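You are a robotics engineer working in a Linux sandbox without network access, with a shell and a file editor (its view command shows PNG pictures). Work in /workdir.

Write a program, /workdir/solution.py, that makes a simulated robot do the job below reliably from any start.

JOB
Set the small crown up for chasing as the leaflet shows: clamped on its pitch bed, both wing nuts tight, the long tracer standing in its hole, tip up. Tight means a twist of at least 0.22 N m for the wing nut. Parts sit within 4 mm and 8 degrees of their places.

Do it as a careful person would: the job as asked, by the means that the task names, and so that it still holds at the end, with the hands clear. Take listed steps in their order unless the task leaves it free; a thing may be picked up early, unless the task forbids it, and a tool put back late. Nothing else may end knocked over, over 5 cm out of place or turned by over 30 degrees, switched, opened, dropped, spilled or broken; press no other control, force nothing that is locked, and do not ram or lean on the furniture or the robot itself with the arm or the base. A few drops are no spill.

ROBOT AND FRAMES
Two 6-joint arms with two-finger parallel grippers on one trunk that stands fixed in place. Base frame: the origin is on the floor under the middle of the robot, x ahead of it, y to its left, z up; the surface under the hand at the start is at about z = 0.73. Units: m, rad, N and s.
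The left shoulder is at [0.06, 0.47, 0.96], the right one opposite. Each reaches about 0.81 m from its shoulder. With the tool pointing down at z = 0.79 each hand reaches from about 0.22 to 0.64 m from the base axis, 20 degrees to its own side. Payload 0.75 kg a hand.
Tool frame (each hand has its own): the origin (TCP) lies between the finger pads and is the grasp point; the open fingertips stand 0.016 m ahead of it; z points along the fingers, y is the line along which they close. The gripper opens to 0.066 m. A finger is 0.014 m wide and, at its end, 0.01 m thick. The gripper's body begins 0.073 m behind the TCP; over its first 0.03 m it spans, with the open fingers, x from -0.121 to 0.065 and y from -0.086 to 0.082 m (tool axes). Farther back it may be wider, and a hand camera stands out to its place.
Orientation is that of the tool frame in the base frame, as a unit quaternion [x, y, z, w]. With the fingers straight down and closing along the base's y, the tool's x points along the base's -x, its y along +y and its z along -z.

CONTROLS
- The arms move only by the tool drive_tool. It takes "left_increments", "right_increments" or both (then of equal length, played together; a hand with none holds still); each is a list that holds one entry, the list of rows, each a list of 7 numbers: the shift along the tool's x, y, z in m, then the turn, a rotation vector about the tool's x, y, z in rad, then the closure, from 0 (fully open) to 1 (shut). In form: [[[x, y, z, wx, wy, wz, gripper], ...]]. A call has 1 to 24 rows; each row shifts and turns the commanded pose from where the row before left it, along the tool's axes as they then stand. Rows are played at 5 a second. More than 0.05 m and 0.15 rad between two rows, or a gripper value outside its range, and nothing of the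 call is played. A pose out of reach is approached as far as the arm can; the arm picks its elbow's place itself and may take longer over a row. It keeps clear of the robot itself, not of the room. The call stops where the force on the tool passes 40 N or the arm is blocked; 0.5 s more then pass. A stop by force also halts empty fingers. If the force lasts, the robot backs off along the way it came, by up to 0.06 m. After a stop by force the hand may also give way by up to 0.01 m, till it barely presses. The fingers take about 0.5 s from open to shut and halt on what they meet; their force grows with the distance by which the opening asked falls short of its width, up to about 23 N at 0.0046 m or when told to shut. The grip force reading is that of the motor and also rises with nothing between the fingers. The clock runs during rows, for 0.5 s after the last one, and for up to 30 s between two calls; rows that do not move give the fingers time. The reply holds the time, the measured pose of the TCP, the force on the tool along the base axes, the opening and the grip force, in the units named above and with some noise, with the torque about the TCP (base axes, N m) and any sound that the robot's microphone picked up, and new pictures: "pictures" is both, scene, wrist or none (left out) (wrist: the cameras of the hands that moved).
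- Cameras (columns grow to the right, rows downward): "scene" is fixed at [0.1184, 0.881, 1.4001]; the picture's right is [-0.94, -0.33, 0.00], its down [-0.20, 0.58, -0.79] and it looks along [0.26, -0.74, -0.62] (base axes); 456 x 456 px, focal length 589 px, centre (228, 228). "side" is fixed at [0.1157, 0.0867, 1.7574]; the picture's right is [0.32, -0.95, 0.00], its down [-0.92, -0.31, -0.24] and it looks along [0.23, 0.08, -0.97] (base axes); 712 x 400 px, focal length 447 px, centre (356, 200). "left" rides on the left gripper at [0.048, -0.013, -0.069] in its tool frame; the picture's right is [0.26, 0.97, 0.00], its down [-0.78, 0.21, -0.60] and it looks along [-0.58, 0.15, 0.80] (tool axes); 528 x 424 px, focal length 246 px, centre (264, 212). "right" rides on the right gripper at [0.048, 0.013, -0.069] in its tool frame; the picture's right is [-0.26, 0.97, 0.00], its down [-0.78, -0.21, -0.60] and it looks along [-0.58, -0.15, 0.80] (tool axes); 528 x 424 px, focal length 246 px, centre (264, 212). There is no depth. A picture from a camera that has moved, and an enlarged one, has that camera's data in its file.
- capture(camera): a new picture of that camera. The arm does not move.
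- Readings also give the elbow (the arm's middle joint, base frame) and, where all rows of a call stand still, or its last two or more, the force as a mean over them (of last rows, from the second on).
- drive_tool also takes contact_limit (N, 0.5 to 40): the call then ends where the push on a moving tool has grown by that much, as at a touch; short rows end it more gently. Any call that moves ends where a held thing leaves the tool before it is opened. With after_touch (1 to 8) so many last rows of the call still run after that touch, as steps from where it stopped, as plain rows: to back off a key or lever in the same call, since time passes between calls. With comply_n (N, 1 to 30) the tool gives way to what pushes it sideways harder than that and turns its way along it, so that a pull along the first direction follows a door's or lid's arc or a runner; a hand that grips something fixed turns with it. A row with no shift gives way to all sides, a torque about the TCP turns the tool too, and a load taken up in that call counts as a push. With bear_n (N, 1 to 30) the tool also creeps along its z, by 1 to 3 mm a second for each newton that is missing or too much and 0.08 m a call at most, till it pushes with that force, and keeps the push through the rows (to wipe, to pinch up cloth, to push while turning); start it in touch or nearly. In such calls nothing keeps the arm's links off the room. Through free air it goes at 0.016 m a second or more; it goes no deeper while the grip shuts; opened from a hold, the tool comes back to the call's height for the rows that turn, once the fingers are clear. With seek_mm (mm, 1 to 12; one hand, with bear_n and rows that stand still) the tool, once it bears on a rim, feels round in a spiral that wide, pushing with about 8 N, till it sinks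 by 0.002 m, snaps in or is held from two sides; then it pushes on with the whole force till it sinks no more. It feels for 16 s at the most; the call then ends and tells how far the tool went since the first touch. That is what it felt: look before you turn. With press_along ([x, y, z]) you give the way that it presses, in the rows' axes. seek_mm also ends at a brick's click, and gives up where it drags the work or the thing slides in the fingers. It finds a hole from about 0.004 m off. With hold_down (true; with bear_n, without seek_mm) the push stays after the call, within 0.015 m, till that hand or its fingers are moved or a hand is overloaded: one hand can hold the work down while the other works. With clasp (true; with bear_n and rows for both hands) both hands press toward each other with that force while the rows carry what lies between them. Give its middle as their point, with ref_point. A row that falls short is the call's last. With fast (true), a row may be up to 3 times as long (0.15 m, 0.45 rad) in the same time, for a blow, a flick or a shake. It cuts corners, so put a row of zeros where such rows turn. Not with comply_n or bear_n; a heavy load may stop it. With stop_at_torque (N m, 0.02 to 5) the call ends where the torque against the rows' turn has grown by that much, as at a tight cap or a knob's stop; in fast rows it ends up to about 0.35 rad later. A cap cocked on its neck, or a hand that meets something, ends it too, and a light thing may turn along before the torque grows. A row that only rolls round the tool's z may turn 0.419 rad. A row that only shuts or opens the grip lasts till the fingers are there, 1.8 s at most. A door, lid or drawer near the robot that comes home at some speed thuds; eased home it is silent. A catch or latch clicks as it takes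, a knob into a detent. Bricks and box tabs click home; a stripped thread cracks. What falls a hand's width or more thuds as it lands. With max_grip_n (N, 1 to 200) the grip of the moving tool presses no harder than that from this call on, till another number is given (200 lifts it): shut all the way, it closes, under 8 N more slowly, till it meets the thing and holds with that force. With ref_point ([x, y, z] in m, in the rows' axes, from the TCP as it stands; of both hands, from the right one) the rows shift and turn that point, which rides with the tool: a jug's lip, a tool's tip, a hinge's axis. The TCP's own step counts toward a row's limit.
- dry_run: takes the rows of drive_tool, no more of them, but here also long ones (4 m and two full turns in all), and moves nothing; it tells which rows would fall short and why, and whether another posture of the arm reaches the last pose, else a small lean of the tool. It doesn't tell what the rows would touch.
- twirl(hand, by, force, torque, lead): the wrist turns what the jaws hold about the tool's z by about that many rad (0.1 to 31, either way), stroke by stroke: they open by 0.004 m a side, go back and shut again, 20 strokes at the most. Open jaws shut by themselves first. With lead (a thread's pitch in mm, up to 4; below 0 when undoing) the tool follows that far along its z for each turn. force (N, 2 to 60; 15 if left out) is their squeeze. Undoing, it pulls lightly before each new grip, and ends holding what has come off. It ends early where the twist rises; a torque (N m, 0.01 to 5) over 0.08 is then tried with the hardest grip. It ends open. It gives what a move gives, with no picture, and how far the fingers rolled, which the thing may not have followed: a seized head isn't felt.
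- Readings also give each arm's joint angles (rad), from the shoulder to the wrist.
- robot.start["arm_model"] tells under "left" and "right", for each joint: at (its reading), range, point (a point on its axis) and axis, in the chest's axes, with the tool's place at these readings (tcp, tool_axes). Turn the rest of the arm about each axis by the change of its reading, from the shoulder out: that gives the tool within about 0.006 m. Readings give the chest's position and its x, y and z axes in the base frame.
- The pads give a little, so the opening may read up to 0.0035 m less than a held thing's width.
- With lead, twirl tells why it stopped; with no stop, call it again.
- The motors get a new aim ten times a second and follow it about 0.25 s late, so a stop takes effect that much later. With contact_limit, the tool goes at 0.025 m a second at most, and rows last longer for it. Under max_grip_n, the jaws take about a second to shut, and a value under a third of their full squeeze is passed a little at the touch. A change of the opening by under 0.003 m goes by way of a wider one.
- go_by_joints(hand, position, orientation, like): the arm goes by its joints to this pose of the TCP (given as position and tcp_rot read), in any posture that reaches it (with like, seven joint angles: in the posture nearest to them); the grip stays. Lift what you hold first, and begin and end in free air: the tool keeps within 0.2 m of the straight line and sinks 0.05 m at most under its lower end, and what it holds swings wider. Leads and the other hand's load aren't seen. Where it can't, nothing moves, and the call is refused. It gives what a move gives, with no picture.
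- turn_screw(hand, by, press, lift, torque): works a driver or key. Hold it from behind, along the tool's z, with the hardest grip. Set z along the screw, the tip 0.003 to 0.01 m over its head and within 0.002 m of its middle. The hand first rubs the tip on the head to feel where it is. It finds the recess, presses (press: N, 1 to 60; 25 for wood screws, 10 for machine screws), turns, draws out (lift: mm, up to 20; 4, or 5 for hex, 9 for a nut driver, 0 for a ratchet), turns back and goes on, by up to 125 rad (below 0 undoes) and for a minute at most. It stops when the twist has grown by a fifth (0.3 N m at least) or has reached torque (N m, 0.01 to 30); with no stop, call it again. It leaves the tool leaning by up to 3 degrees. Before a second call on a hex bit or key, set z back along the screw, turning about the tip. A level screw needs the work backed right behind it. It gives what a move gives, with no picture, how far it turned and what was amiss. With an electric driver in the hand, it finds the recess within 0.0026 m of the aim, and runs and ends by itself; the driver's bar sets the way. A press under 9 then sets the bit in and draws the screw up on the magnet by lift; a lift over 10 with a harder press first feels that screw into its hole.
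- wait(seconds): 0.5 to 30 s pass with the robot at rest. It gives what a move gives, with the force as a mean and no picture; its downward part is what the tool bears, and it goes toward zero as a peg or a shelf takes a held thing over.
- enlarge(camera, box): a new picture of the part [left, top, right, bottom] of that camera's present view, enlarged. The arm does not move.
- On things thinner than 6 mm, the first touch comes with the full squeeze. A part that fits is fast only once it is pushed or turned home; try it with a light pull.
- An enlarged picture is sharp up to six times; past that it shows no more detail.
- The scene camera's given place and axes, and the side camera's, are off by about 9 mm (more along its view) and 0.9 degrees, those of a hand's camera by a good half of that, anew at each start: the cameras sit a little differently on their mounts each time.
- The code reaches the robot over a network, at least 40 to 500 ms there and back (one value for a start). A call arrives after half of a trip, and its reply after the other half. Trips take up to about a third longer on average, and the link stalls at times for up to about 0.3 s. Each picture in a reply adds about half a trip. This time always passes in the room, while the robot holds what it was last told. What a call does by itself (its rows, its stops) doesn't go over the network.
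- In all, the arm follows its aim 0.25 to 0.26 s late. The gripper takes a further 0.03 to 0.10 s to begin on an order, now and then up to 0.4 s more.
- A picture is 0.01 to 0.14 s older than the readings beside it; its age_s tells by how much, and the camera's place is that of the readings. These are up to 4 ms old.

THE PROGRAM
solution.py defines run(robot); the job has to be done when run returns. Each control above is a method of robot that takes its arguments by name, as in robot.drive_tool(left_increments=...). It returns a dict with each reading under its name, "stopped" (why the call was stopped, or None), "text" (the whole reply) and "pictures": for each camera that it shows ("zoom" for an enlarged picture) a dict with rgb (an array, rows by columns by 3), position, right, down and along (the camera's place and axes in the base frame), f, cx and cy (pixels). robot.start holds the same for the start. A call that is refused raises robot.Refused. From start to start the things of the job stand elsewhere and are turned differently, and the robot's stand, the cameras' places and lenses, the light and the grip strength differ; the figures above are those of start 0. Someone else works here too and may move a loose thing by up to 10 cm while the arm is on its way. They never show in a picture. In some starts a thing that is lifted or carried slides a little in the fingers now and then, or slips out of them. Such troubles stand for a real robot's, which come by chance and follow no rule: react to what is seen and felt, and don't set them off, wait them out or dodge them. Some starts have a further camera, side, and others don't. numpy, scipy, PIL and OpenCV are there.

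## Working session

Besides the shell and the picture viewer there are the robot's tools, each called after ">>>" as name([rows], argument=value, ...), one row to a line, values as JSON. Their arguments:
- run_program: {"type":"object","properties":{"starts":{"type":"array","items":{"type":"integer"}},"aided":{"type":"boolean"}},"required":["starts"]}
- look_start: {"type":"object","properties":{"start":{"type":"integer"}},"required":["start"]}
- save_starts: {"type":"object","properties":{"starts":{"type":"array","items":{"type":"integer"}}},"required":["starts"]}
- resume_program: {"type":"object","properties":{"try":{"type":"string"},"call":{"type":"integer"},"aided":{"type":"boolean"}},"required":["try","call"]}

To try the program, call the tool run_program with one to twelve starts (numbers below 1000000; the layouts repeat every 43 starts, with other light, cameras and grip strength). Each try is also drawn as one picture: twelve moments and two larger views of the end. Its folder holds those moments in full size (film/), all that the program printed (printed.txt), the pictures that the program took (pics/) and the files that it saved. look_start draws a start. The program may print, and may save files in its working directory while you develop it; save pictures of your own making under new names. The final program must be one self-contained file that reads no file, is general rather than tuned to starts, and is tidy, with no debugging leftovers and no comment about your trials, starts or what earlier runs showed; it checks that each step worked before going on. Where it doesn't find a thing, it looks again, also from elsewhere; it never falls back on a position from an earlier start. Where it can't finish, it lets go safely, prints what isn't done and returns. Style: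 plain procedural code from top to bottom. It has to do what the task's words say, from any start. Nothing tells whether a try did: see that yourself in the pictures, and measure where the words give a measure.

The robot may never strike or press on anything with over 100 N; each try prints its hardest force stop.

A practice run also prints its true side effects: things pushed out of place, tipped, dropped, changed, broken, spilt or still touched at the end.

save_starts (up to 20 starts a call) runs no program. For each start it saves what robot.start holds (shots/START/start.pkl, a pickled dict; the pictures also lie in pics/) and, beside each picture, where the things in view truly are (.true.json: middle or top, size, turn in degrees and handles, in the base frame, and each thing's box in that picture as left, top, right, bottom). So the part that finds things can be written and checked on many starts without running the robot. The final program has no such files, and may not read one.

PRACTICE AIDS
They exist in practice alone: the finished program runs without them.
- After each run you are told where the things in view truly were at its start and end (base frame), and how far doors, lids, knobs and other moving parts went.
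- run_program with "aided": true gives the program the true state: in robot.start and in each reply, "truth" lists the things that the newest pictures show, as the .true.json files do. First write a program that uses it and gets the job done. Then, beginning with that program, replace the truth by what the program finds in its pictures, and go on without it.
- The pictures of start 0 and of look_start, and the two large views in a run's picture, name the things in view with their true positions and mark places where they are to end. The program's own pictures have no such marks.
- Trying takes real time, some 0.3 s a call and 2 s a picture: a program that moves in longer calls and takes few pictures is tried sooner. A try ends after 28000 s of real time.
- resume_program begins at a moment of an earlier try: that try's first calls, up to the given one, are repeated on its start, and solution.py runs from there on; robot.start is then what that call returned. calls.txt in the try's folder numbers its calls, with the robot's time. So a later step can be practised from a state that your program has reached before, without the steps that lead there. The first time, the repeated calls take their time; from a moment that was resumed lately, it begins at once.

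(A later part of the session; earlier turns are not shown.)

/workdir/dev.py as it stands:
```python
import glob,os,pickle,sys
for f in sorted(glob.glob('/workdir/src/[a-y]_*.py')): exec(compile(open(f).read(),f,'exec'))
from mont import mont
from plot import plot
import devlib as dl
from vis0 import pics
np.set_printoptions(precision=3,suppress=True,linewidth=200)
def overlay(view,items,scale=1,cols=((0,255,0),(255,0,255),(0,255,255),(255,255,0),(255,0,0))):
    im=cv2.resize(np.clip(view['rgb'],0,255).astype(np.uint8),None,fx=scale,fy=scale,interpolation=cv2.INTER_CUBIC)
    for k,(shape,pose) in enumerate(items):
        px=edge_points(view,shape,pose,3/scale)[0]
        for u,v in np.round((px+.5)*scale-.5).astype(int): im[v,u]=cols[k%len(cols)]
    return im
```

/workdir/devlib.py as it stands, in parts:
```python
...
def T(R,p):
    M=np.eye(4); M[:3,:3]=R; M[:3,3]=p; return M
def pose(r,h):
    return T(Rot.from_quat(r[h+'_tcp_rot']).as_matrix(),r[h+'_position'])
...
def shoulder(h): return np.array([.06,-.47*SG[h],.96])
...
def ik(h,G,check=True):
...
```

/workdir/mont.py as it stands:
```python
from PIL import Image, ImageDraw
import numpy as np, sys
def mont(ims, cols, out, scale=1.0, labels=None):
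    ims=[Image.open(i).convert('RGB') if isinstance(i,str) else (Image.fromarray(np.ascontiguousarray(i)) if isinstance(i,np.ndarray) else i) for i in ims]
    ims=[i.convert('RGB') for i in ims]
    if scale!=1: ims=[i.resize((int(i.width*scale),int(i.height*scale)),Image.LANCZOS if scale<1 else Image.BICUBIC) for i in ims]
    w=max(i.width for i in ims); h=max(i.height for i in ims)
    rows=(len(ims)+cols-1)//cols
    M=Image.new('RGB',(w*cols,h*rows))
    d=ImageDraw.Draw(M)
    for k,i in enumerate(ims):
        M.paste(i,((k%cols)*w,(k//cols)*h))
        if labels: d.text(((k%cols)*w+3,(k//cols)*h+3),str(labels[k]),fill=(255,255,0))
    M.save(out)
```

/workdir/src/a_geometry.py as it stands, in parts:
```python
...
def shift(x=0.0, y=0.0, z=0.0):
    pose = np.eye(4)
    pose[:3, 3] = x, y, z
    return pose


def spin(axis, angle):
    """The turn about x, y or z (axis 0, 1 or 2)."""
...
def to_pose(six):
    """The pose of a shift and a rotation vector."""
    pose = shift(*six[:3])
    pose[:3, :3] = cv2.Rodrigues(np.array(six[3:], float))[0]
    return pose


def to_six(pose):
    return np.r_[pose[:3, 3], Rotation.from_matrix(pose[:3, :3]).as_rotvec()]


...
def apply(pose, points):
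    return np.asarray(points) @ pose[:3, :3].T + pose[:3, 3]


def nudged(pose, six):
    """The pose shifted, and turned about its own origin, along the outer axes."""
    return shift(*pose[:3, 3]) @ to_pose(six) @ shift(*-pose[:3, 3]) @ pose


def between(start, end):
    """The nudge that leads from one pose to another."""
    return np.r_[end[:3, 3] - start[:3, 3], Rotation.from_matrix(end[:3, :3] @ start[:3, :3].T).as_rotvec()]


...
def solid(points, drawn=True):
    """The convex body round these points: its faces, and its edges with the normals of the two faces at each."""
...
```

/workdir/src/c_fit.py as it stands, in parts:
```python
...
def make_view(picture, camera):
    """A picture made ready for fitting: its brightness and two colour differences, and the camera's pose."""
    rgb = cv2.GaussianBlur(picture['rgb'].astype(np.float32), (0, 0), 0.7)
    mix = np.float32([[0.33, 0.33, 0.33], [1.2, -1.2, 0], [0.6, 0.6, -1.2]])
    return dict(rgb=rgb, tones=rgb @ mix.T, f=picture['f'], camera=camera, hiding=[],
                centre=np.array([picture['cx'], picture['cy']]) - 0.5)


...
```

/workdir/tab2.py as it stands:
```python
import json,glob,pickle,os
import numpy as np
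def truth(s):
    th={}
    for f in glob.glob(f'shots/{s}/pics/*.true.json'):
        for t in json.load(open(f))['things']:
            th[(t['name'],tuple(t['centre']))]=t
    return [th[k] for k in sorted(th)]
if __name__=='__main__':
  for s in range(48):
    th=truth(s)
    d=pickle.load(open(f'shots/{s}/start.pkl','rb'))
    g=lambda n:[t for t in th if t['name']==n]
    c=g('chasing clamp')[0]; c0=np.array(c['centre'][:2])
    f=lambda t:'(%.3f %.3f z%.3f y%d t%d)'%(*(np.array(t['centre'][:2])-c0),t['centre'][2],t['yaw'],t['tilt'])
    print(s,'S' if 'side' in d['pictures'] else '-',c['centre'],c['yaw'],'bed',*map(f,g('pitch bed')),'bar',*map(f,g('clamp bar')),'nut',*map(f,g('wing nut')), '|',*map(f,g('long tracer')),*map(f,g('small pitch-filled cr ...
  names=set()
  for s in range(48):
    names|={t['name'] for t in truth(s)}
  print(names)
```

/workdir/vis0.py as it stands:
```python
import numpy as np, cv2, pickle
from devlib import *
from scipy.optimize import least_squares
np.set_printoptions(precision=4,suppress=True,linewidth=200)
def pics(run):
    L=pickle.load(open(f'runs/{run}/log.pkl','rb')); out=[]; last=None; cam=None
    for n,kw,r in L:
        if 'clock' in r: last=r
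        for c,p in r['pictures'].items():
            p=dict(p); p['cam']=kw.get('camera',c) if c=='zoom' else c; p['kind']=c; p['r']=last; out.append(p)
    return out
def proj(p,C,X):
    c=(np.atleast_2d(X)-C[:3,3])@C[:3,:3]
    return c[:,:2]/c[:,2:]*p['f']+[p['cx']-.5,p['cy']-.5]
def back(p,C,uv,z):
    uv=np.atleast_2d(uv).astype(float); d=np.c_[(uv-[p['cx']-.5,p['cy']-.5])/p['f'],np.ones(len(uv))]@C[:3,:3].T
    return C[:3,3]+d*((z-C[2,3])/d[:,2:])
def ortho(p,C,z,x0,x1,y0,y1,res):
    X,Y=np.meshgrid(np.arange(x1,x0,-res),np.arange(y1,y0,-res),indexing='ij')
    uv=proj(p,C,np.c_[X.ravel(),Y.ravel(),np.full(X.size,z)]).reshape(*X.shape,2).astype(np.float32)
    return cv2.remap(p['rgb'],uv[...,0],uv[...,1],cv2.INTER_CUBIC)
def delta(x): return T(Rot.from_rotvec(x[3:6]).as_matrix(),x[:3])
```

```bash
cd /workdir; cat > an10.py <<'E'
from dev import *
from scipy.optimize import least_squares
out=pickle.load(open('cams.pkl','rb'))
Hn={}
for h in HANDS:
    Hs=[inv(inv(o['B'])@dl.pose(o['r'],h))@o['C0'] for s in out for o in out[s] if o['h']==h]
    Hn[h]=dl.T(Rotation.from_matrix([x[:3,:3] for x in Hs]).mean().as_matrix(),np.mean([x[:3,3] for x in Hs],0))
    if __name__=='__main__': print(h,to_six(Hn[h]).round(5).tolist())
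def chain(h,q):
    s=SIDE[h]; F=[]
    M=shift(.06,-.47*s,.96)@spin(2,s*q[0]); F.append((M,2,s))
    M=M@spin(1,q[1]); F.append((M,1,1))
    M=M@shift(.06,0,.3)@spin(1,q[2]); F.append((M,1,1))
    M=M@shift(0,0,.3)@spin(2,s*q[3]); F.append((M,2,s))
    M=M@spin(1,q[4]); F.append((M,1,1))
    M=M@spin(2,s*q[5]); F.append((M,2,s))
    return M@shift(0,0,.2),F
def torques(h,q):
    M,F=chain(h,q)
    masses=[(1,.8,apply(F[1][0],[.01,0,.2])),(2,.5,apply(F[2][0],[0,0,.12])),(3,.4,apply(F[3][0],[0,0,-.04])),(4,.15,apply(F[4][0],[0,0,.05])),(5,.65,apply(M,[-.015,0,-.09]))]
    return np.array([sum(np.cross(p-A[:3,3],[0,0,-9.81*m])@A[:3,k]*s for j,m,p in masses if j>=i) for i,(A,k,s) in enumerate(F)])
def data(s,h):
    D=[o for o in out[s] if o['h']==h and o['sc']>.68 and o['n']>200]
    for o in D:
        o['qq']=dl.ik(h,o['B']@o['C0']@inv(Hn[h]),False); o['tau']=torques(h,o['qq'])
        cov=np.linalg.inv(o['info']); o['L']=np.linalg.cholesky(np.linalg.inv(cov+np.diag([.0003]*3+[.002]*3)**2)).T
    return D
def pred(h,o,x,feat):
    d=x[:6]+feat(o,x[18:])
    return to_pose(x[12:18])@inv(o['B'])@chain(h,o['qq']+d)[0]@Hn[h]@to_pose(x[6:12])
def solve(h,D,feat,sig):
    sig=np.r_[[.03]*6,[.005]*3,[.01]*3,[.002]*3,[.001]*3,sig]
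    f=lambda x:np.concatenate([o['L']@(lambda C:to_six(C@inv(o['C'])))(pred(h,o,x,feat)) for o in D]+[x/sig])
    r=least_squares(f,np.zeros(len(sig)),x_scale=sig)
    E=np.array([between(pred(h,o,r.x,feat)@inv(Hn[h]),o['C']@inv(Hn[h])) for o in D])
    return r.x,E,np.sqrt(2*r.cost/len(D)/6)
if __name__=='__main__':
  for s in out:
    for h in HANDS:
        D=data(s,h)
        for name,feat,sig in (('off',lambda o,y:0,[]),('flex',lambda o,y:o['tau']*y,[.01,.01,.01,.03,.03,.03]),('flex+sign',lambda o,y:o['tau']*y[:6]+np.tanh(o['tau']/.02)*y[6:],[.01,.01,.01,.03,.03,.03]+[.01]*6)):
            x,E,c=solve(h,D,feat,sig)
            print(s,h[0],len(D),name,'%.2f'%c,'rms',(E[:,:3].std(0)*1e3).round(1),(E[:,3:].std(0)/DEG).round(2),'d',(x[:6]*1e3).round(),'X',(x[6:12]*1e3).round(1),'B',(x[12:15]*1e3).round(1),'k',(x[18:]*1e3).round())
E
time python3 an10.py
```

```text
left [0.04784, -0.01263, -0.06925, -0.54379, -0.41869, 1.26461]
right [0.04778, 0.01267, -0.06959, -0.4483, -0.58236, 1.75987]
0 l 32 off 0.41 rms [0.3 0.3 0.3] [0.07 0.09 0.05] d [-12.  -4.   8.  32. -23.  35.] X [-0.3 -3.4 -7.8 11.3  1.7 -3.4] B [-1.7  0.8  0.4] k []
0 l 32 flex 0.40 rms [0.3 0.3 0.3] [0.06 0.1  0.05] d [-12.  -2.   9.  32. -23.  34.] X [-0.3 -3.5 -7.7 11.3  1.8 -3.4] B [-2.1  1.   0.5] k [ 0. -0. -1. -1.  1.  6.]
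0 l 32 flex+sign 0.40 rms [0.3 0.3 0.3] [0.06 0.1  0.05] d [-12.  -2.   9.  32. -23.  34.] X [-0.3 -3.5 -7.7 11.2  1.8 -3.4] B [-2.1  1.   0.5] k [-0. -0. -1. -1.  0.  5. -0. -0.  1. -0.  0.  0.]
0 r 31 off 0.61 rms [0.4 0.3 0.4] [0.08 0.09 0.1 ] d [-24.  -3.  -1.  86. -21. -51.] X [-5.2 -4.2 -0.4  3.5  2.1 -4.2] B [-3.5 -5.5  0. ] k []
0 r 31 flex 0.61 rms [0.4 0.3 0.4] [0.08 0.1  0.1 ] d [-24.  -7.   3.  86. -20. -51.] X [-5.2 -3.9 -0.8  3.7  2.1 -4.2] B [-3.4 -5.  -0.7] k [ 0.  0. -1. -1. -2.  7.]
0 r 31 flex+sign 0.60 rms [0.4 0.3 0.4] [0.08 0.1  0.1 ] d [-24.  -7.   3.  86. -18. -51.] X [-5.2 -3.9 -0.8  3.7  2.1 -4.2] B [-3.4 -5.  -0.7] k [ 0.  0. -1. -1. -2. -3. -0. -1.  0.  0. -2.  1.]
9 l 31 off 0.52 rms [0.6 0.2 0.4] [0.04 0.12 0.05] d [ 0.  0. -5. -3. 41. 33.] X [  0.    1.3   9.3 -17.9   6.5   0.3] B [ 5.  -0.2 -0.9] k []
9 l 31 flex 0.49 rms [0.6 0.2 0.4] [0.05 0.12 0.05] d [ 0. -1.  5. -3. 41. 33.] X [  0.    1.1   9.5 -18.    6.6   0.3] B [ 5.1 -0.2 -0.5] k [ 0.  0. -2.  2.  2.  8.]
9 l 31 flex+sign 0.48 rms [0.6 0.2 0.4] [0.05 0.12 0.05] d [-0. -1.  5. -3. 42. 33.] X [  0.1   1.1   9.5 -17.9   6.5   0.3] B [ 4.9 -0.4 -0.5] k [-0.  0. -3.  4.  3.  4. -0. -0.  1. -0. -2.  0.]
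9 r 31 off 0.43 rms [0.3 0.3 0.3] [0.06 0.09 0.04] d [  7.   3.  -6. -26.  13.  14.] X [-3.8 -1.4 12.7  4.9 -4.9 -0.8] B [ 1.   0.7 -1.8] k []
9 r 31 flex 0.41 rms [0.3 0.3 0.2] [0.05 0.08 0.03] d [  7.   4.   0. -26.  12.  14.] X [-3.8 -1.9 13.3  4.7 -5.  -0.9] B [ 1.   0.7 -0.9] k [-0. -0. -1.  3.  2. -8.]
9 r 31 flex+sign 0.41 rms [0.3 0.3 0.2] [0.05 0.08 0.04] d [  7.   4.  -0. -26.  12.  14.] X [-3.8 -1.9 13.3  4.7 -4.9 -0.8] B [ 1.   0.6 -0.9] k [ 0. -0. -1.  2.  1. -2.  0.  0. -0.  0.  0. -0.]
16 l 32 off 0.51 rms [0.3 0.3 0.4] [0.07 0.09 0.06] d [-16.  -5.   5.  46.   9. -15.] X [-1.5  1.6  2.  -1.8  4.4  5.7] B [3.1 1.3 0.3] k []
16 l 32 flex 0.51 rms [0.3 0.3 0.4] [0.07 0.09 0.06] d [-15.  -5.   5.  46.   9. -15.] X [-1.5  1.6  2.  -1.7  4.4  5.7] B [3.1 1.3 0.2] k [-0.  0. -0. -0.  1.  4.]
16 l 32 flex+sign 0.50 rms [0.3 0.3 0.4] [0.07 0.09 0.06] d [-16.  -5.   5.  46.   9. -15.] X [-1.5  1.6  2.  -1.7  4.4  5.7] B [3.  1.3 0.3] k [ 0.  0. -0.  1.  0. -0. -0. -1.  1. -0.  0.  0.]
16 r 31 off 0.62 rms [0.4 1.1 0.7] [0.31 0.11 0.04] d [  6.   0.  -9. -14.  13.   5.] X [-3.2  4.1  1.9 -4.4 -4.1 -1.6] B [ 0.4  0.5 -2. ] k []
16 r 31 flex 0.53 rms [0.3 0.9 0.7] [0.27 0.08 0.04] d [  6.  -1. -12. -14.   9.   5.] X [-3.3  2.1  4.8 -5.5 -3.6 -1.2] B [-0.2 -0.4  1. ] k [-0. -0.  1. 11. 11. -5.]
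16 r 31 flex+sign 0.53 rms [0.3 0.9 0.7] [0.27 0.08 0.04] d [  6.  -1. -10. -14.   8.   5.] X [-3.3  2.1  4.7 -5.5 -3.7 -1.2] B [-0.1 -0.4  1. ] k [-0. -0.  1. 10. 12. -6.  0. -0. -1.  0.  1.  0.]
23 l 32 off 0.50 rms [0.3 0.2 0.2] [0.04 0.07 0.05] d [-16.  -2.   2.  54.  10.  18.] X [-3.2 -1.2  6.4  2.2 -9.1 -8.5] B [2.1 1.9 1.1] k []
23 l 32 flex 0.49 rms [0.3 0.2 0.3] [0.04 0.07 0.05] d [-16.  -4.   5.  54.  11.  18.] X [-3.2 -0.9  6.   2.2 -9.2 -8.6] B [2.3 1.6 0.5] k [-0.  0. -1. -1. -1.  5.]
23 l 32 flex+sign 0.49 rms [0.3 0.2 0.3] [0.04 0.07 0.05] d [-16.  -3.   4.  54.  12.  18.] X [-3.2 -0.9  6.   2.2 -9.2 -8.6] B [2.4 1.7 0.5] k [ 0.  0. -1. -2. -1.  0. -0. -0.  0.  0. -1.  0.]
23 r 30 off 0.58 rms [0.4 0.3 0.3] [0.07 0.11 0.04] d [-16.   2.  -9.  52. -40.  -9.] X [ 1.3 -2.8 -1.8 -0.3 -0.  -1.6] B [-10.1  -2.1  -0.7] k []
23 r 30 flex 0.58 rms [0.4 0.3 0.3] [0.06 0.1  0.04] d [-16.   2.  -9.  52. -40.  -9.] X [ 1.3 -2.6 -2.1 -0.3 -0.  -1.6] B [-9.9 -1.9 -1.1] k [ 0. -0. -0.  0. -2.  1.]
23 r 30 flex+sign 0.58 rms [0.4 0.3 0.3] [0.06 0.1  0.04] d [-16.   2.  -7.  52. -40.  -9.] X [ 1.3 -2.6 -2.1 -0.3 -0.  -1.6] B [-10.   -1.8  -1.1] k [ 0. -0. -0.  1. -3.  1.  0.  0. -1. -0.  0.  0.]
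3 l 17 off 0.57 rms [0.6 0.2 0.5] [0.07 0.14 0.05] d [  1.  -1.  -0.   7. -26.  15.] X [-2.3 -0.2  0.7  3.3  0.8 -0.8] B [-4.   1.7  0.8] k []
3 l 17 flex 0.54 rms [0.5 0.2 0.4] [0.07 0.14 0.05] d [  0.   1.   8.   8. -25.  14.] X [-2.3 -0.4  0.8  3.   1.  -0.6] B [-4.1  2.1  1.2] k [ 0. -0. -3. -2.  4.  5.]
3 l 17 flex+sign 0.53 rms [0.5 0.2 0.4] [0.07 0.13 0.05] d [  0.   0.   8.   8. -25.  14.] X [-2.4 -0.4  0.8  3.   1.  -0.6] B [-4.   2.   1.1] k [ 0.  0. -3.  3.  4.  1. -0.  0.  1. -0. -0.  1.]
3 r 8 off 0.55 rms [0.7 0.4 0.3] [0.1  0.12 0.1 ] d [  9.   7.  -8. -34.  23.  55.] X [-0.3 -1.9  1.3 -3.2 -8.9  1.1] B [ 2.1  1.7 -0.1] k []
3 r 8 flex 0.49 rms [0.6 0.3 0.3] [0.08 0.1  0.09] d [  8.  18. -12. -33.  25.  55.] X [-0.4 -1.5  1.  -3.2 -9.1  0.9] B [1.  0.9 0.1] k [ 0. -1. -1. -2. -1.  1.]
3 r 8 flex+sign 0.49 rms [0.6 0.3 0.3] [0.07 0.1  0.09] d [  8.  16. -11. -33.  25.  54.] X [-0.4 -1.5  0.9 -3.3 -9.   1. ] B [0.9 0.9 0.2] k [ 0. -1. -1. -1. -0. -0.  0.  2. -1. -0. -0.  0.]
real	1m12.726s
user	1m12.284s
sys	0m0.226s
```

```bash
cd /workdir
python3 - <<'E'
from tab2 import *
for s in range(43):
    th=truth(s); c=[t for t in th if t['name']=='chasing clamp'][0]['centre']
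    for t in th:
        if t['name']=='leaflet': print(s,np.round(np.array(t['centre'])-[c[0],c[1],.745],3),t['yaw'],t.get('size'),end=' | ')
        if t['name']=='plate block': print(np.round(np.array(t['centre'])-[c[0],c[1],.745],3),end='')
    print()
print([t for t in truth(3) if t['name']=='leaflet'])
E
```

```text
2 [0.354 0.014 0.118] -90.0 [0.42, 0.193, 0.265] | [ 0.048  0.503 -0.005]

4 [0.349 0.055 0.118] -93.0 [0.42, 0.193, 0.265] | 
5 [0.351 0.035 0.118] -92.0 [0.42, 0.193, 0.265] | 

7 [0.355 0.01  0.118] -92.0 [0.42, 0.193, 0.265] | 


10 [ 0.335 -0.031  0.118] -91.0 [0.42, 0.193, 0.265] | 



14 [ 0.354 -0.07   0.118] -93.0 [0.42, 0.193, 0.265] | 
[ 0.048  0.503 -0.005]

17 [ 0.338 -0.073  0.118] -89.0 [0.42, 0.193, 0.265] | 
18 [0.35  0.023 0.118] -86.0 [0.42, 0.193, 0.265] | 




23 [ 0.35  -0.041  0.118] -89.0 [0.42, 0.193, 0.265] | 




28 [ 0.342 -0.08   0.118] -88.0 [0.42, 0.193, 0.265] | 

30 [ 0.346 -0.015  0.118] -91.0 [0.42, 0.193, 0.265] | 

32 [0.336 0.04  0.118] -89.0 [0.42, 0.193, 0.265] | 
33 [0.353 0.016 0.118] -93.0 [0.42, 0.193, 0.265] | 
34 [ 0.346 -0.009  0.118] -87.0 [0.42, 0.193, 0.265] | 

36 [0.357 0.001 0.118] -89.0 [0.42, 0.193, 0.265] | [ 0.048  0.503 -0.005]

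38 [ 0.337 -0.056  0.118] -89.0 [0.42, 0.193, 0.265] | 


41 [0.348 0.003 0.118] -90.0 [0.42, 0.193, 0.265] | 

[]
```

```bash
cd /workdir; python3 - <<'E'
from vis0 import *
from mont import mont
P=pics('008_start3')
mont([P[i]['rgb'] for i in (32,33,36,37,40,41,44,45,48,49)],4,'pics/a.png',labels=(32,33,36,37,40,41,44,45,48,49))
E
```

```text
(no output)
```

View /workdir/pics/a.png

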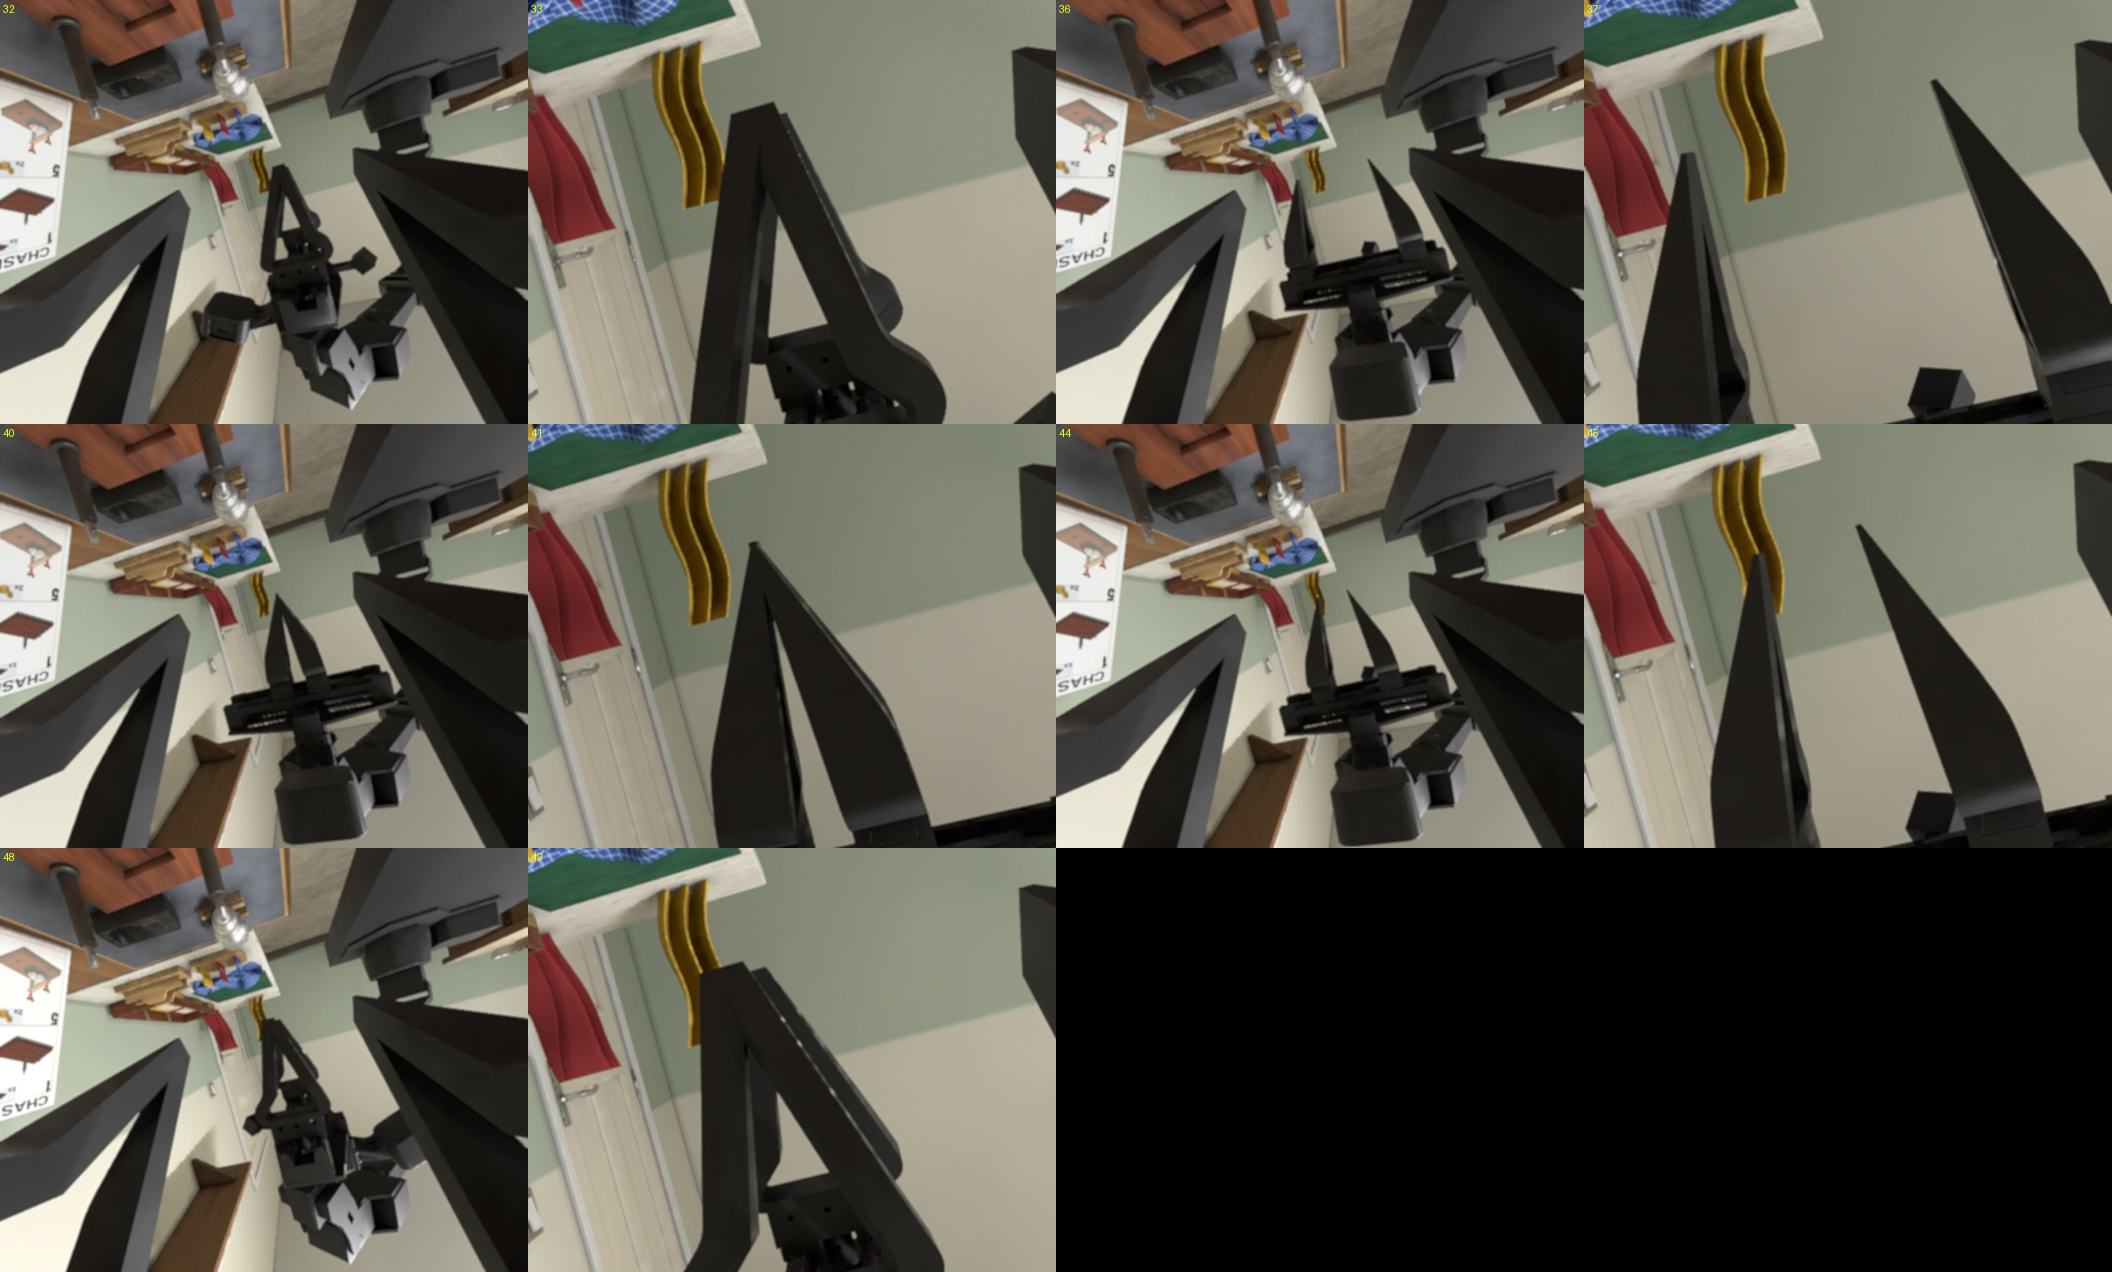

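```bash
cd /workdir; cat > src/d_arm.py <<'E'


# ---------------------------------------------------------------- the arms: kinematics and calibration

UPPER, CRANK, FOREARM, WRIST = 0.3, 0.06, 0.3, 0.2
LOWEST = np.array([-2.9, -1.7, 0.36, -2.85, 0.2, -2.92])
HIGHEST = np.array([2.9, 1.17, 2.95, 2.85, 2.1, 2.92])
DOWN = np.diag([-1.0, 1, -1, 1])
# How far off may be: the six joints' zeros, the hand's camera on its mount, and the arm's foot in the work frame.
DOUBT = np.r_[0.06, 0.01, 0.01, 0.05, 0.04, 0.04, [0.006] * 3, [0.009] * 3, 0.03, 0.03, 0.006, 0.001, 0.001]
WOBBLE = np.diag([0.0004] * 3 + [0.0015] * 3) ** 2

ARMS = {}
NOW = {}


def links(hand, angles):
    """The frames of the six joints and of the tool, from the shoulder."""
    side = SIDE[hand]
    frames = [spin(2, side * angles[0])]
    for step in (spin(1, angles[1]), shift(CRANK, 0, UPPER) @ spin(1, angles[2]),
                 shift(z=FOREARM) @ spin(2, side * angles[3]), spin(1, angles[4]), spin(2, side * angles[5]),
                 shift(z=WRIST)):
        frames.append(frames[-1] @ step)
    return frames


def solve_angles(hand, pose):
    """The joint angles that bring the tool to a pose given from the shoulder; the arm is straight if it is too far."""
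    wrist = pose[:3, 3] - WRIST * pose[:3, 2]
    upper, crank = np.hypot(UPPER, CRANK), np.arctan2(CRANK, UPPER)
    bend = np.arccos(np.clip((wrist @ wrist - upper ** 2 - FOREARM ** 2) / (2 * upper * FOREARM), -1, 1))
    heading = np.arctan2(wrist[1], wrist[0])
    lean = (np.arctan2(np.hypot(wrist[0], wrist[1]), wrist[2])
            - np.arctan2(FOREARM * np.sin(bend), upper + FOREARM * np.cos(bend)))
    rest = (spin(2, heading) @ spin(1, lean + bend))[:3, :3].T @ pose[:3, :3]
    side = SIDE[hand]
    return np.array([side * heading, lean - crank, bend + crank, side * np.arctan2(rest[1, 2], rest[0, 2]),
                     np.arccos(np.clip(rest[2, 2], -1, 1)), side * np.arctan2(rest[2, 1], -rest[2, 0])])


def read_angles(hand):
    return np.array(NOW[hand + '_joint angles'])[[0, 1, 3, 4, 5, 6]]


def read_tool(hand):
    """The tool's pose as the motors tell it, from the shoulder."""
    pose = shift(*(NOW[hand + '_position'] - ARMS[hand]['shoulder']))
    pose[:3, :3] = Rotation.from_quat(NOW[hand + '_tcp_rot']).as_matrix()
    return pose


def read_camera(hand, picture):
    pose = shift(*(picture['position'] - ARMS[hand]['shoulder']))
    pose[:3, :3] = Rotation.from_matrix(np.array([picture[k] for k in ('right', 'down', 'along')]).T).as_matrix()
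    return pose


def foot(hand, errors):
    return nudged(ARMS[hand]['foot'], np.r_[errors[12:], 0])


def true_tool(hand, angles):
    """Where the tool truly is, in the work frame, when the joints read these angles."""
    errors = ARMS[hand]['errors']
    return foot(hand, errors) @ links(hand, angles + errors[:6])[-1]


def tool(hand):
    angles = read_angles(hand)
    return true_tool(hand, angles) @ inv(links(hand, angles)[-1]) @ read_tool(hand)


def angles_for(hand, pose):
    """The joint readings at which the tool truly has this pose in the work frame."""
    errors = ARMS[hand]['errors']
    return solve_angles(hand, inv(foot(hand, errors)) @ pose) - errors[:6]


def in_range(angles):
    return bool(((angles > LOWEST) & (angles < HIGHEST)).all())


def mount(hand):
    """The hand's camera in the tool's frame."""
    return ARMS[hand]['mount'] @ to_pose(ARMS[hand]['errors'][6:12])


def true_camera(hand, shot, errors):
    """The camera's true pose for a shot: the joint readings, and the camera as read in the tool's frame at them."""
    angles, camera = shot
    return foot(hand, errors) @ links(hand, angles + errors[:6])[-1] @ camera @ to_pose(errors[6:12])


def camera_slopes(hand, shot):
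    """The camera's pose, and how each of the arm's errors moves it, as a motion about the work frame's origin."""
    errors = ARMS[hand]['errors']
    camera = true_camera(hand, shot, errors)
    moves = [true_camera(hand, shot, errors + step) @ inv(camera) for step in np.eye(len(errors)) * 1e-6]
    return camera, np.array([[*move[:3, 3], move[2, 1], move[0, 2], move[1, 0]] for move in moves]).T / 1e-6


def learn_errors(hand):
    """Finds the arm's errors from all its sightings of the base."""
    arm = ARMS[hand]
    for turn in range(2):
        information, pull = np.diag(DOUBT ** -2), -arm['errors'] / DOUBT ** 2
        for shot, seen, weight in arm['sightings']:
            camera, slopes = camera_slopes(hand, shot)
            miss = to_six(seen @ inv(camera))
            if turn:
                weight = weight / (1 + (miss @ weight @ miss / 25) ** 2)
            information, pull = information + slopes.T @ weight @ slopes, pull + slopes.T @ weight @ miss
        arm['spread'] = np.linalg.inv(information)
        arm['errors'] = arm['errors'] + arm['spread'] @ pull


def note_sighting(hand, shot, seen, information):
    weight = np.linalg.inv(np.linalg.inv(information + 1e-3 * np.eye(6)) + WOBBLE)
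    sightings = ARMS[hand]['sightings']
    sightings.append((shot, seen, weight))
    del sightings[12:-12]
    learn_errors(hand)


def set_up_arms(start):
    NOW.update(start)
    for hand in HANDS:
        ARMS[hand] = arm = dict(shoulder=start['chest position'] + np.array([0.06, -0.47 * SIDE[hand], 0]),
                                errors=np.zeros(len(DOUBT)), spread=np.diag(DOUBT ** 2), sightings=[], grip=0.0)
        arm['foot'] = shift(*arm['shoulder'])
        arm['aim'] = read_tool(hand)
        arm['mount'] = inv(read_tool(hand)) @ read_camera(hand, start['pictures'][hand])
E
cat >> dev.py <<'E'
def offline_calib(s,n=None):
    """calibrate ARMS from cams.pkl sightings of start s"""
    out=pickle.load(open('cams.pkl','rb'))[s]
    st=pickle.load(open(f'shots/{s}/start.pkl','rb')); set_up_arms(st); B=out[0]['B']
    for h in HANDS:
        ARMS[h]['foot']=inv(B)@ARMS[h]['foot']
        for o in [o for o in out if o['h']==h and o['sc']>.68 and o['n']>200][:n]:
            C=shift(*-ARMS[h]['shoulder'])@B@o['C0']
            w=np.linalg.inv(np.linalg.inv(o['info'])+WOBBLE)
            ARMS[h]['sightings'].append(((o['q'],inv(links(h,o['q'])[-1])@C),o['C'],w))
        learn_errors(h); learn_errors(h)
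def offview(p):
    h=p['cam']; NOW.update(p['r']); q=read_angles(h)
    return make_view(p,true_camera(h,(q,inv(links(h,q)[-1])@read_camera(h,p)),ARMS[h]['errors']))
import fit0
def sheet(p,C,O,U,V,ur,vr,res=.0002,grid=.01,gam=.6): return fit0.sheet(p,C,O,U,V,ur,vr,res,grid,gam)
E
python3 - <<'E'
from dev import *
import glob
print({tuple(np.round(pickle.load(open(f,'rb'))['chest position'],3)) for f in glob.glob('shots/*/start.pkl')})
offline_calib(3)
for h in HANDS: print(ARMS[h]['errors']*1e3, np.sqrt(np.diag(ARMS[h]['spread']))*1e3)
P=pics('008_start3'); ims=[]
for i,U in ((32,[1,0,0]),(48,[-1,0,0]),(40,[0,1,0]),(33,[1,0,0]),(49,[-1,0,0]),(41,[0,1,0])):
    v=offview(P[i]); C=inv(tool('left'))@v['camera']; print(i,C[:3,3])
    g=NOW['left_finger_gap']/2
    if i in (32,48,40): ims.append(sheet(P[i],C,[0,0,0],U,[0,0,-1],(-.13,.13),(-.03,.22),.0004,.02))
    else: ims.append(sheet(P[i],C,[0,np.sign(C[1,3])*g if U[1]==0 else 0,0],U,[0,0,-1],(-.052,.052),(-.025,.075),.00016,.01))
mont(ims,3,'pics/a.png')
E
```

```text
{(np.float64(0.0), np.float64(0.0), np.float64(0.96))}
[  0.035  -0.269  -0.523   7.185 -25.537  15.007  -2.299  -0.261   0.71    3.323   0.498  -0.288  -3.89    1.841   1.256  -0.672   1.379] [1.616 2.249 2.294 0.878 2.132 8.9   0.515 0.464 0.65  0.886 5.26  7.047 0.669 0.644 1.322 0.9   0.89 ]
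[  9.335   6.282  -6.392 -33.388  22.95   58.811  -0.267  -2.159   1.36   -3.257  -7.366  -1.77    2.816   1.707   0.139  -0.135   0.036] [2.652 3.866 3.211 1.15  1.756 9.014 0.856 0.79  0.833 1.78  5.501 7.117 1.543 1.253 1.787 0.967 0.962]
32 [ 0.015 -0.229  0.004]
48 [-0.017  0.226  0.006]
40 [-0.227 -0.017  0.005]
33 [ 0.015 -0.229  0.004]
49 [-0.017  0.226  0.006]
41 [-0.227 -0.017  0.005]
```

View /workdir/pics/a.png

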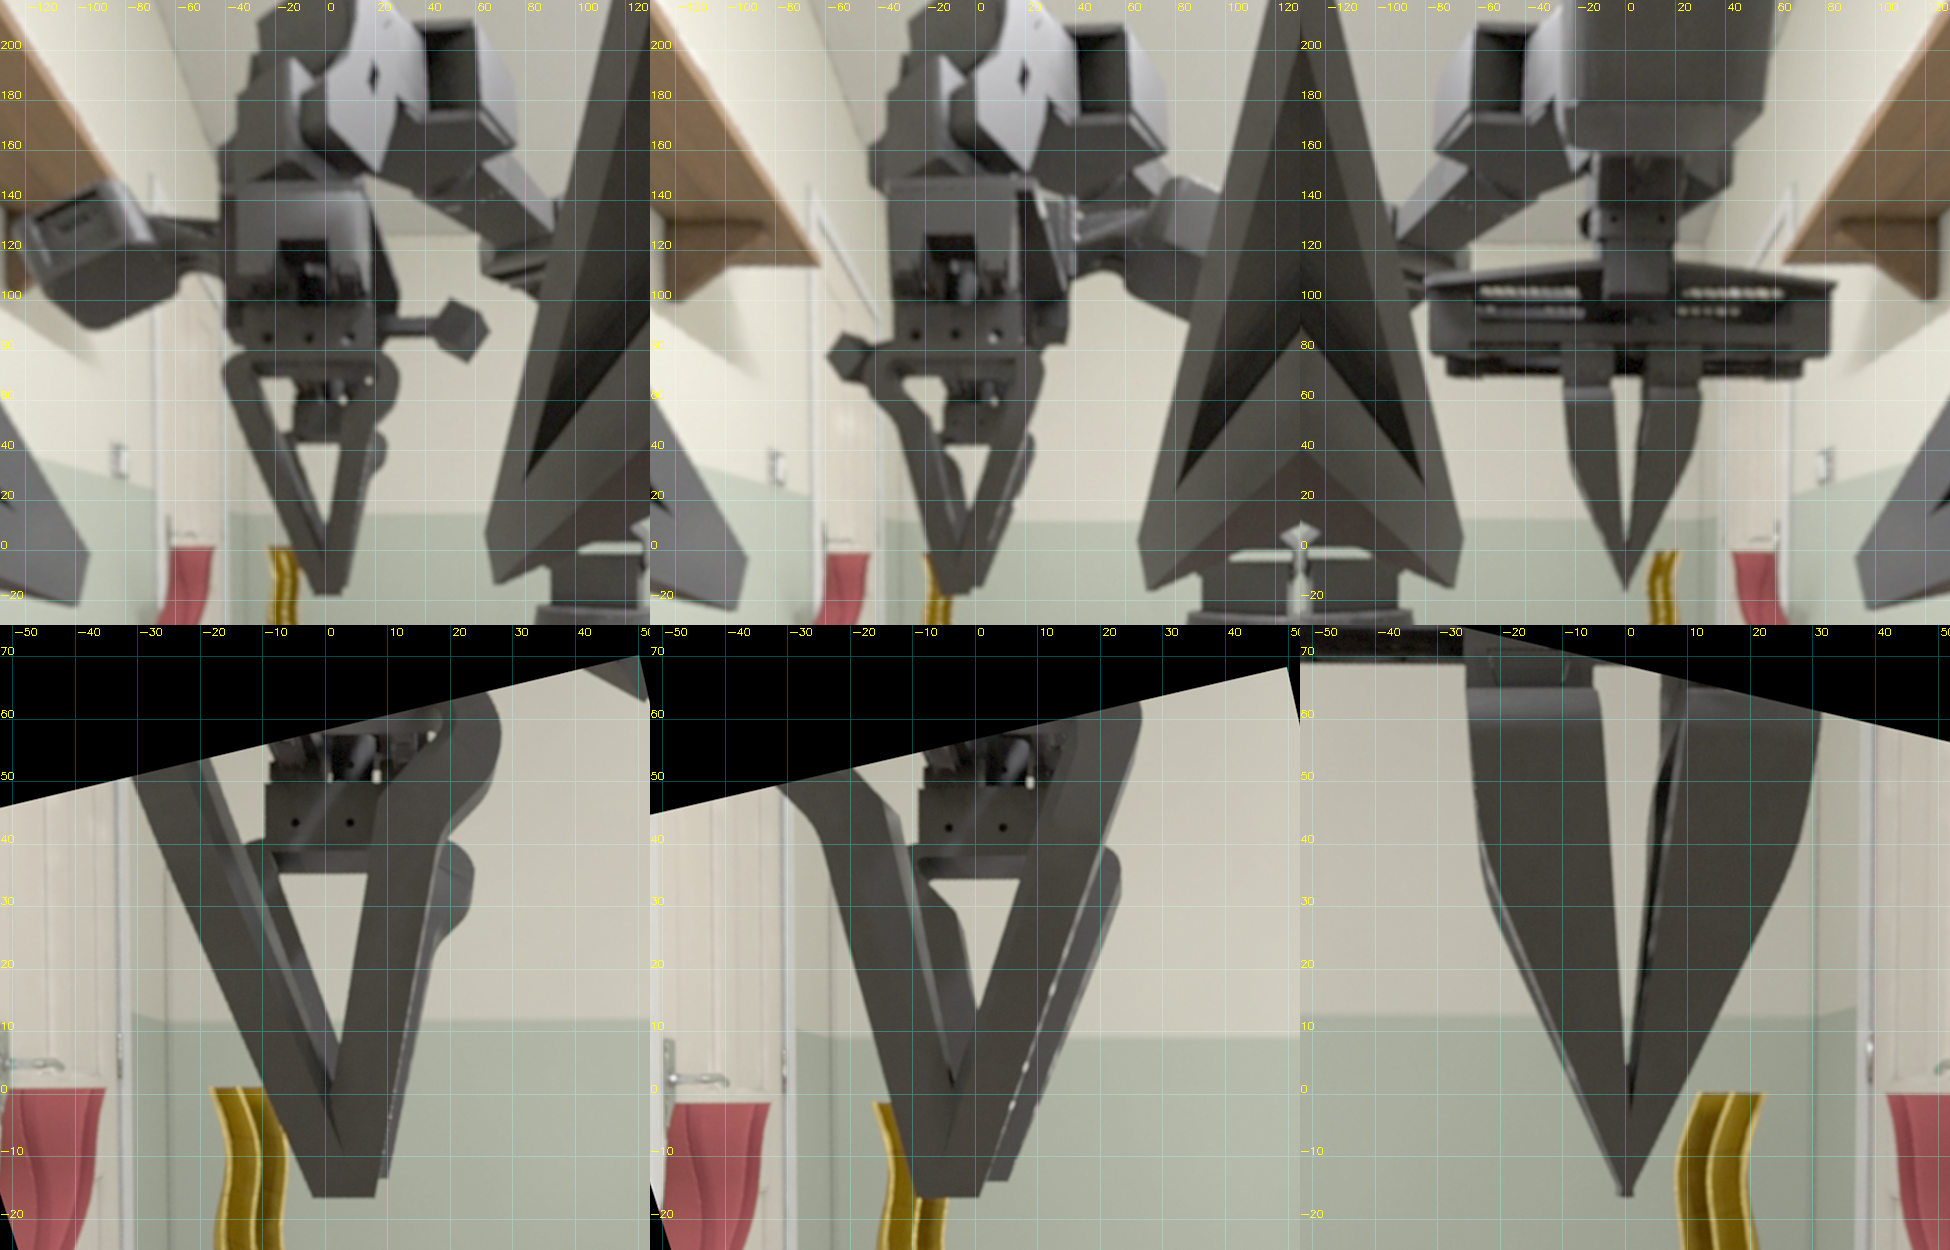

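```bash
cd /workdir; cat > an11.py <<'E'
from dev import *
def finger(p):
    x0,x1,zt,t0,x2,x3,y2,y3,y4=p
    return [solid([(x,y,zt) for x in (x0,x1) for y in (0,t0)]+[(x2,y2,-28),(x3,y2,-28),(x2,y3,-28),(x3,y4,-28)])]
MIR=np.diag([1.,-1,1,1])
def pair(p,g):
    c=finger(p)[0]['corners']/MM
    return [solid(c+[0,g/2/MM,0]),solid(c*[1,-1,1]-[0,g/2/MM,0])]
p0=[-1.3,8.7,16,1.4,-19,16,3,21,21]
if __name__=='__main__':
  ims=[]; data=[]
  for s in (0,9,16,23):
    offline_calib(s)
    P=pics(f'009_start{s}')
    for i,p in enumerate(P):
        if p['kind']=='zoom':
            for pp in (P[i-1],p):
                h=pp['cam']; v=offview(pp); v['camera']=mount(h); g=NOW[h+'_finger_gap']
                data.append((s,h,g,pp['kind'],v,ARMS[h]['spread'].copy(),ARMS[h]['errors'].copy()))
            if s in (0,9): ims.append(overlay(v,[(pair(p0,g),np.eye(4))])); ims[-1]=(255*(ims[-1]/255)**.6).astype(np.uint8)
  pickle.dump(data,open('fing.pkl','wb'))
  mont(ims,3,'pics/a.png')
E
python3 an11.py
```

```text
(no output)
```

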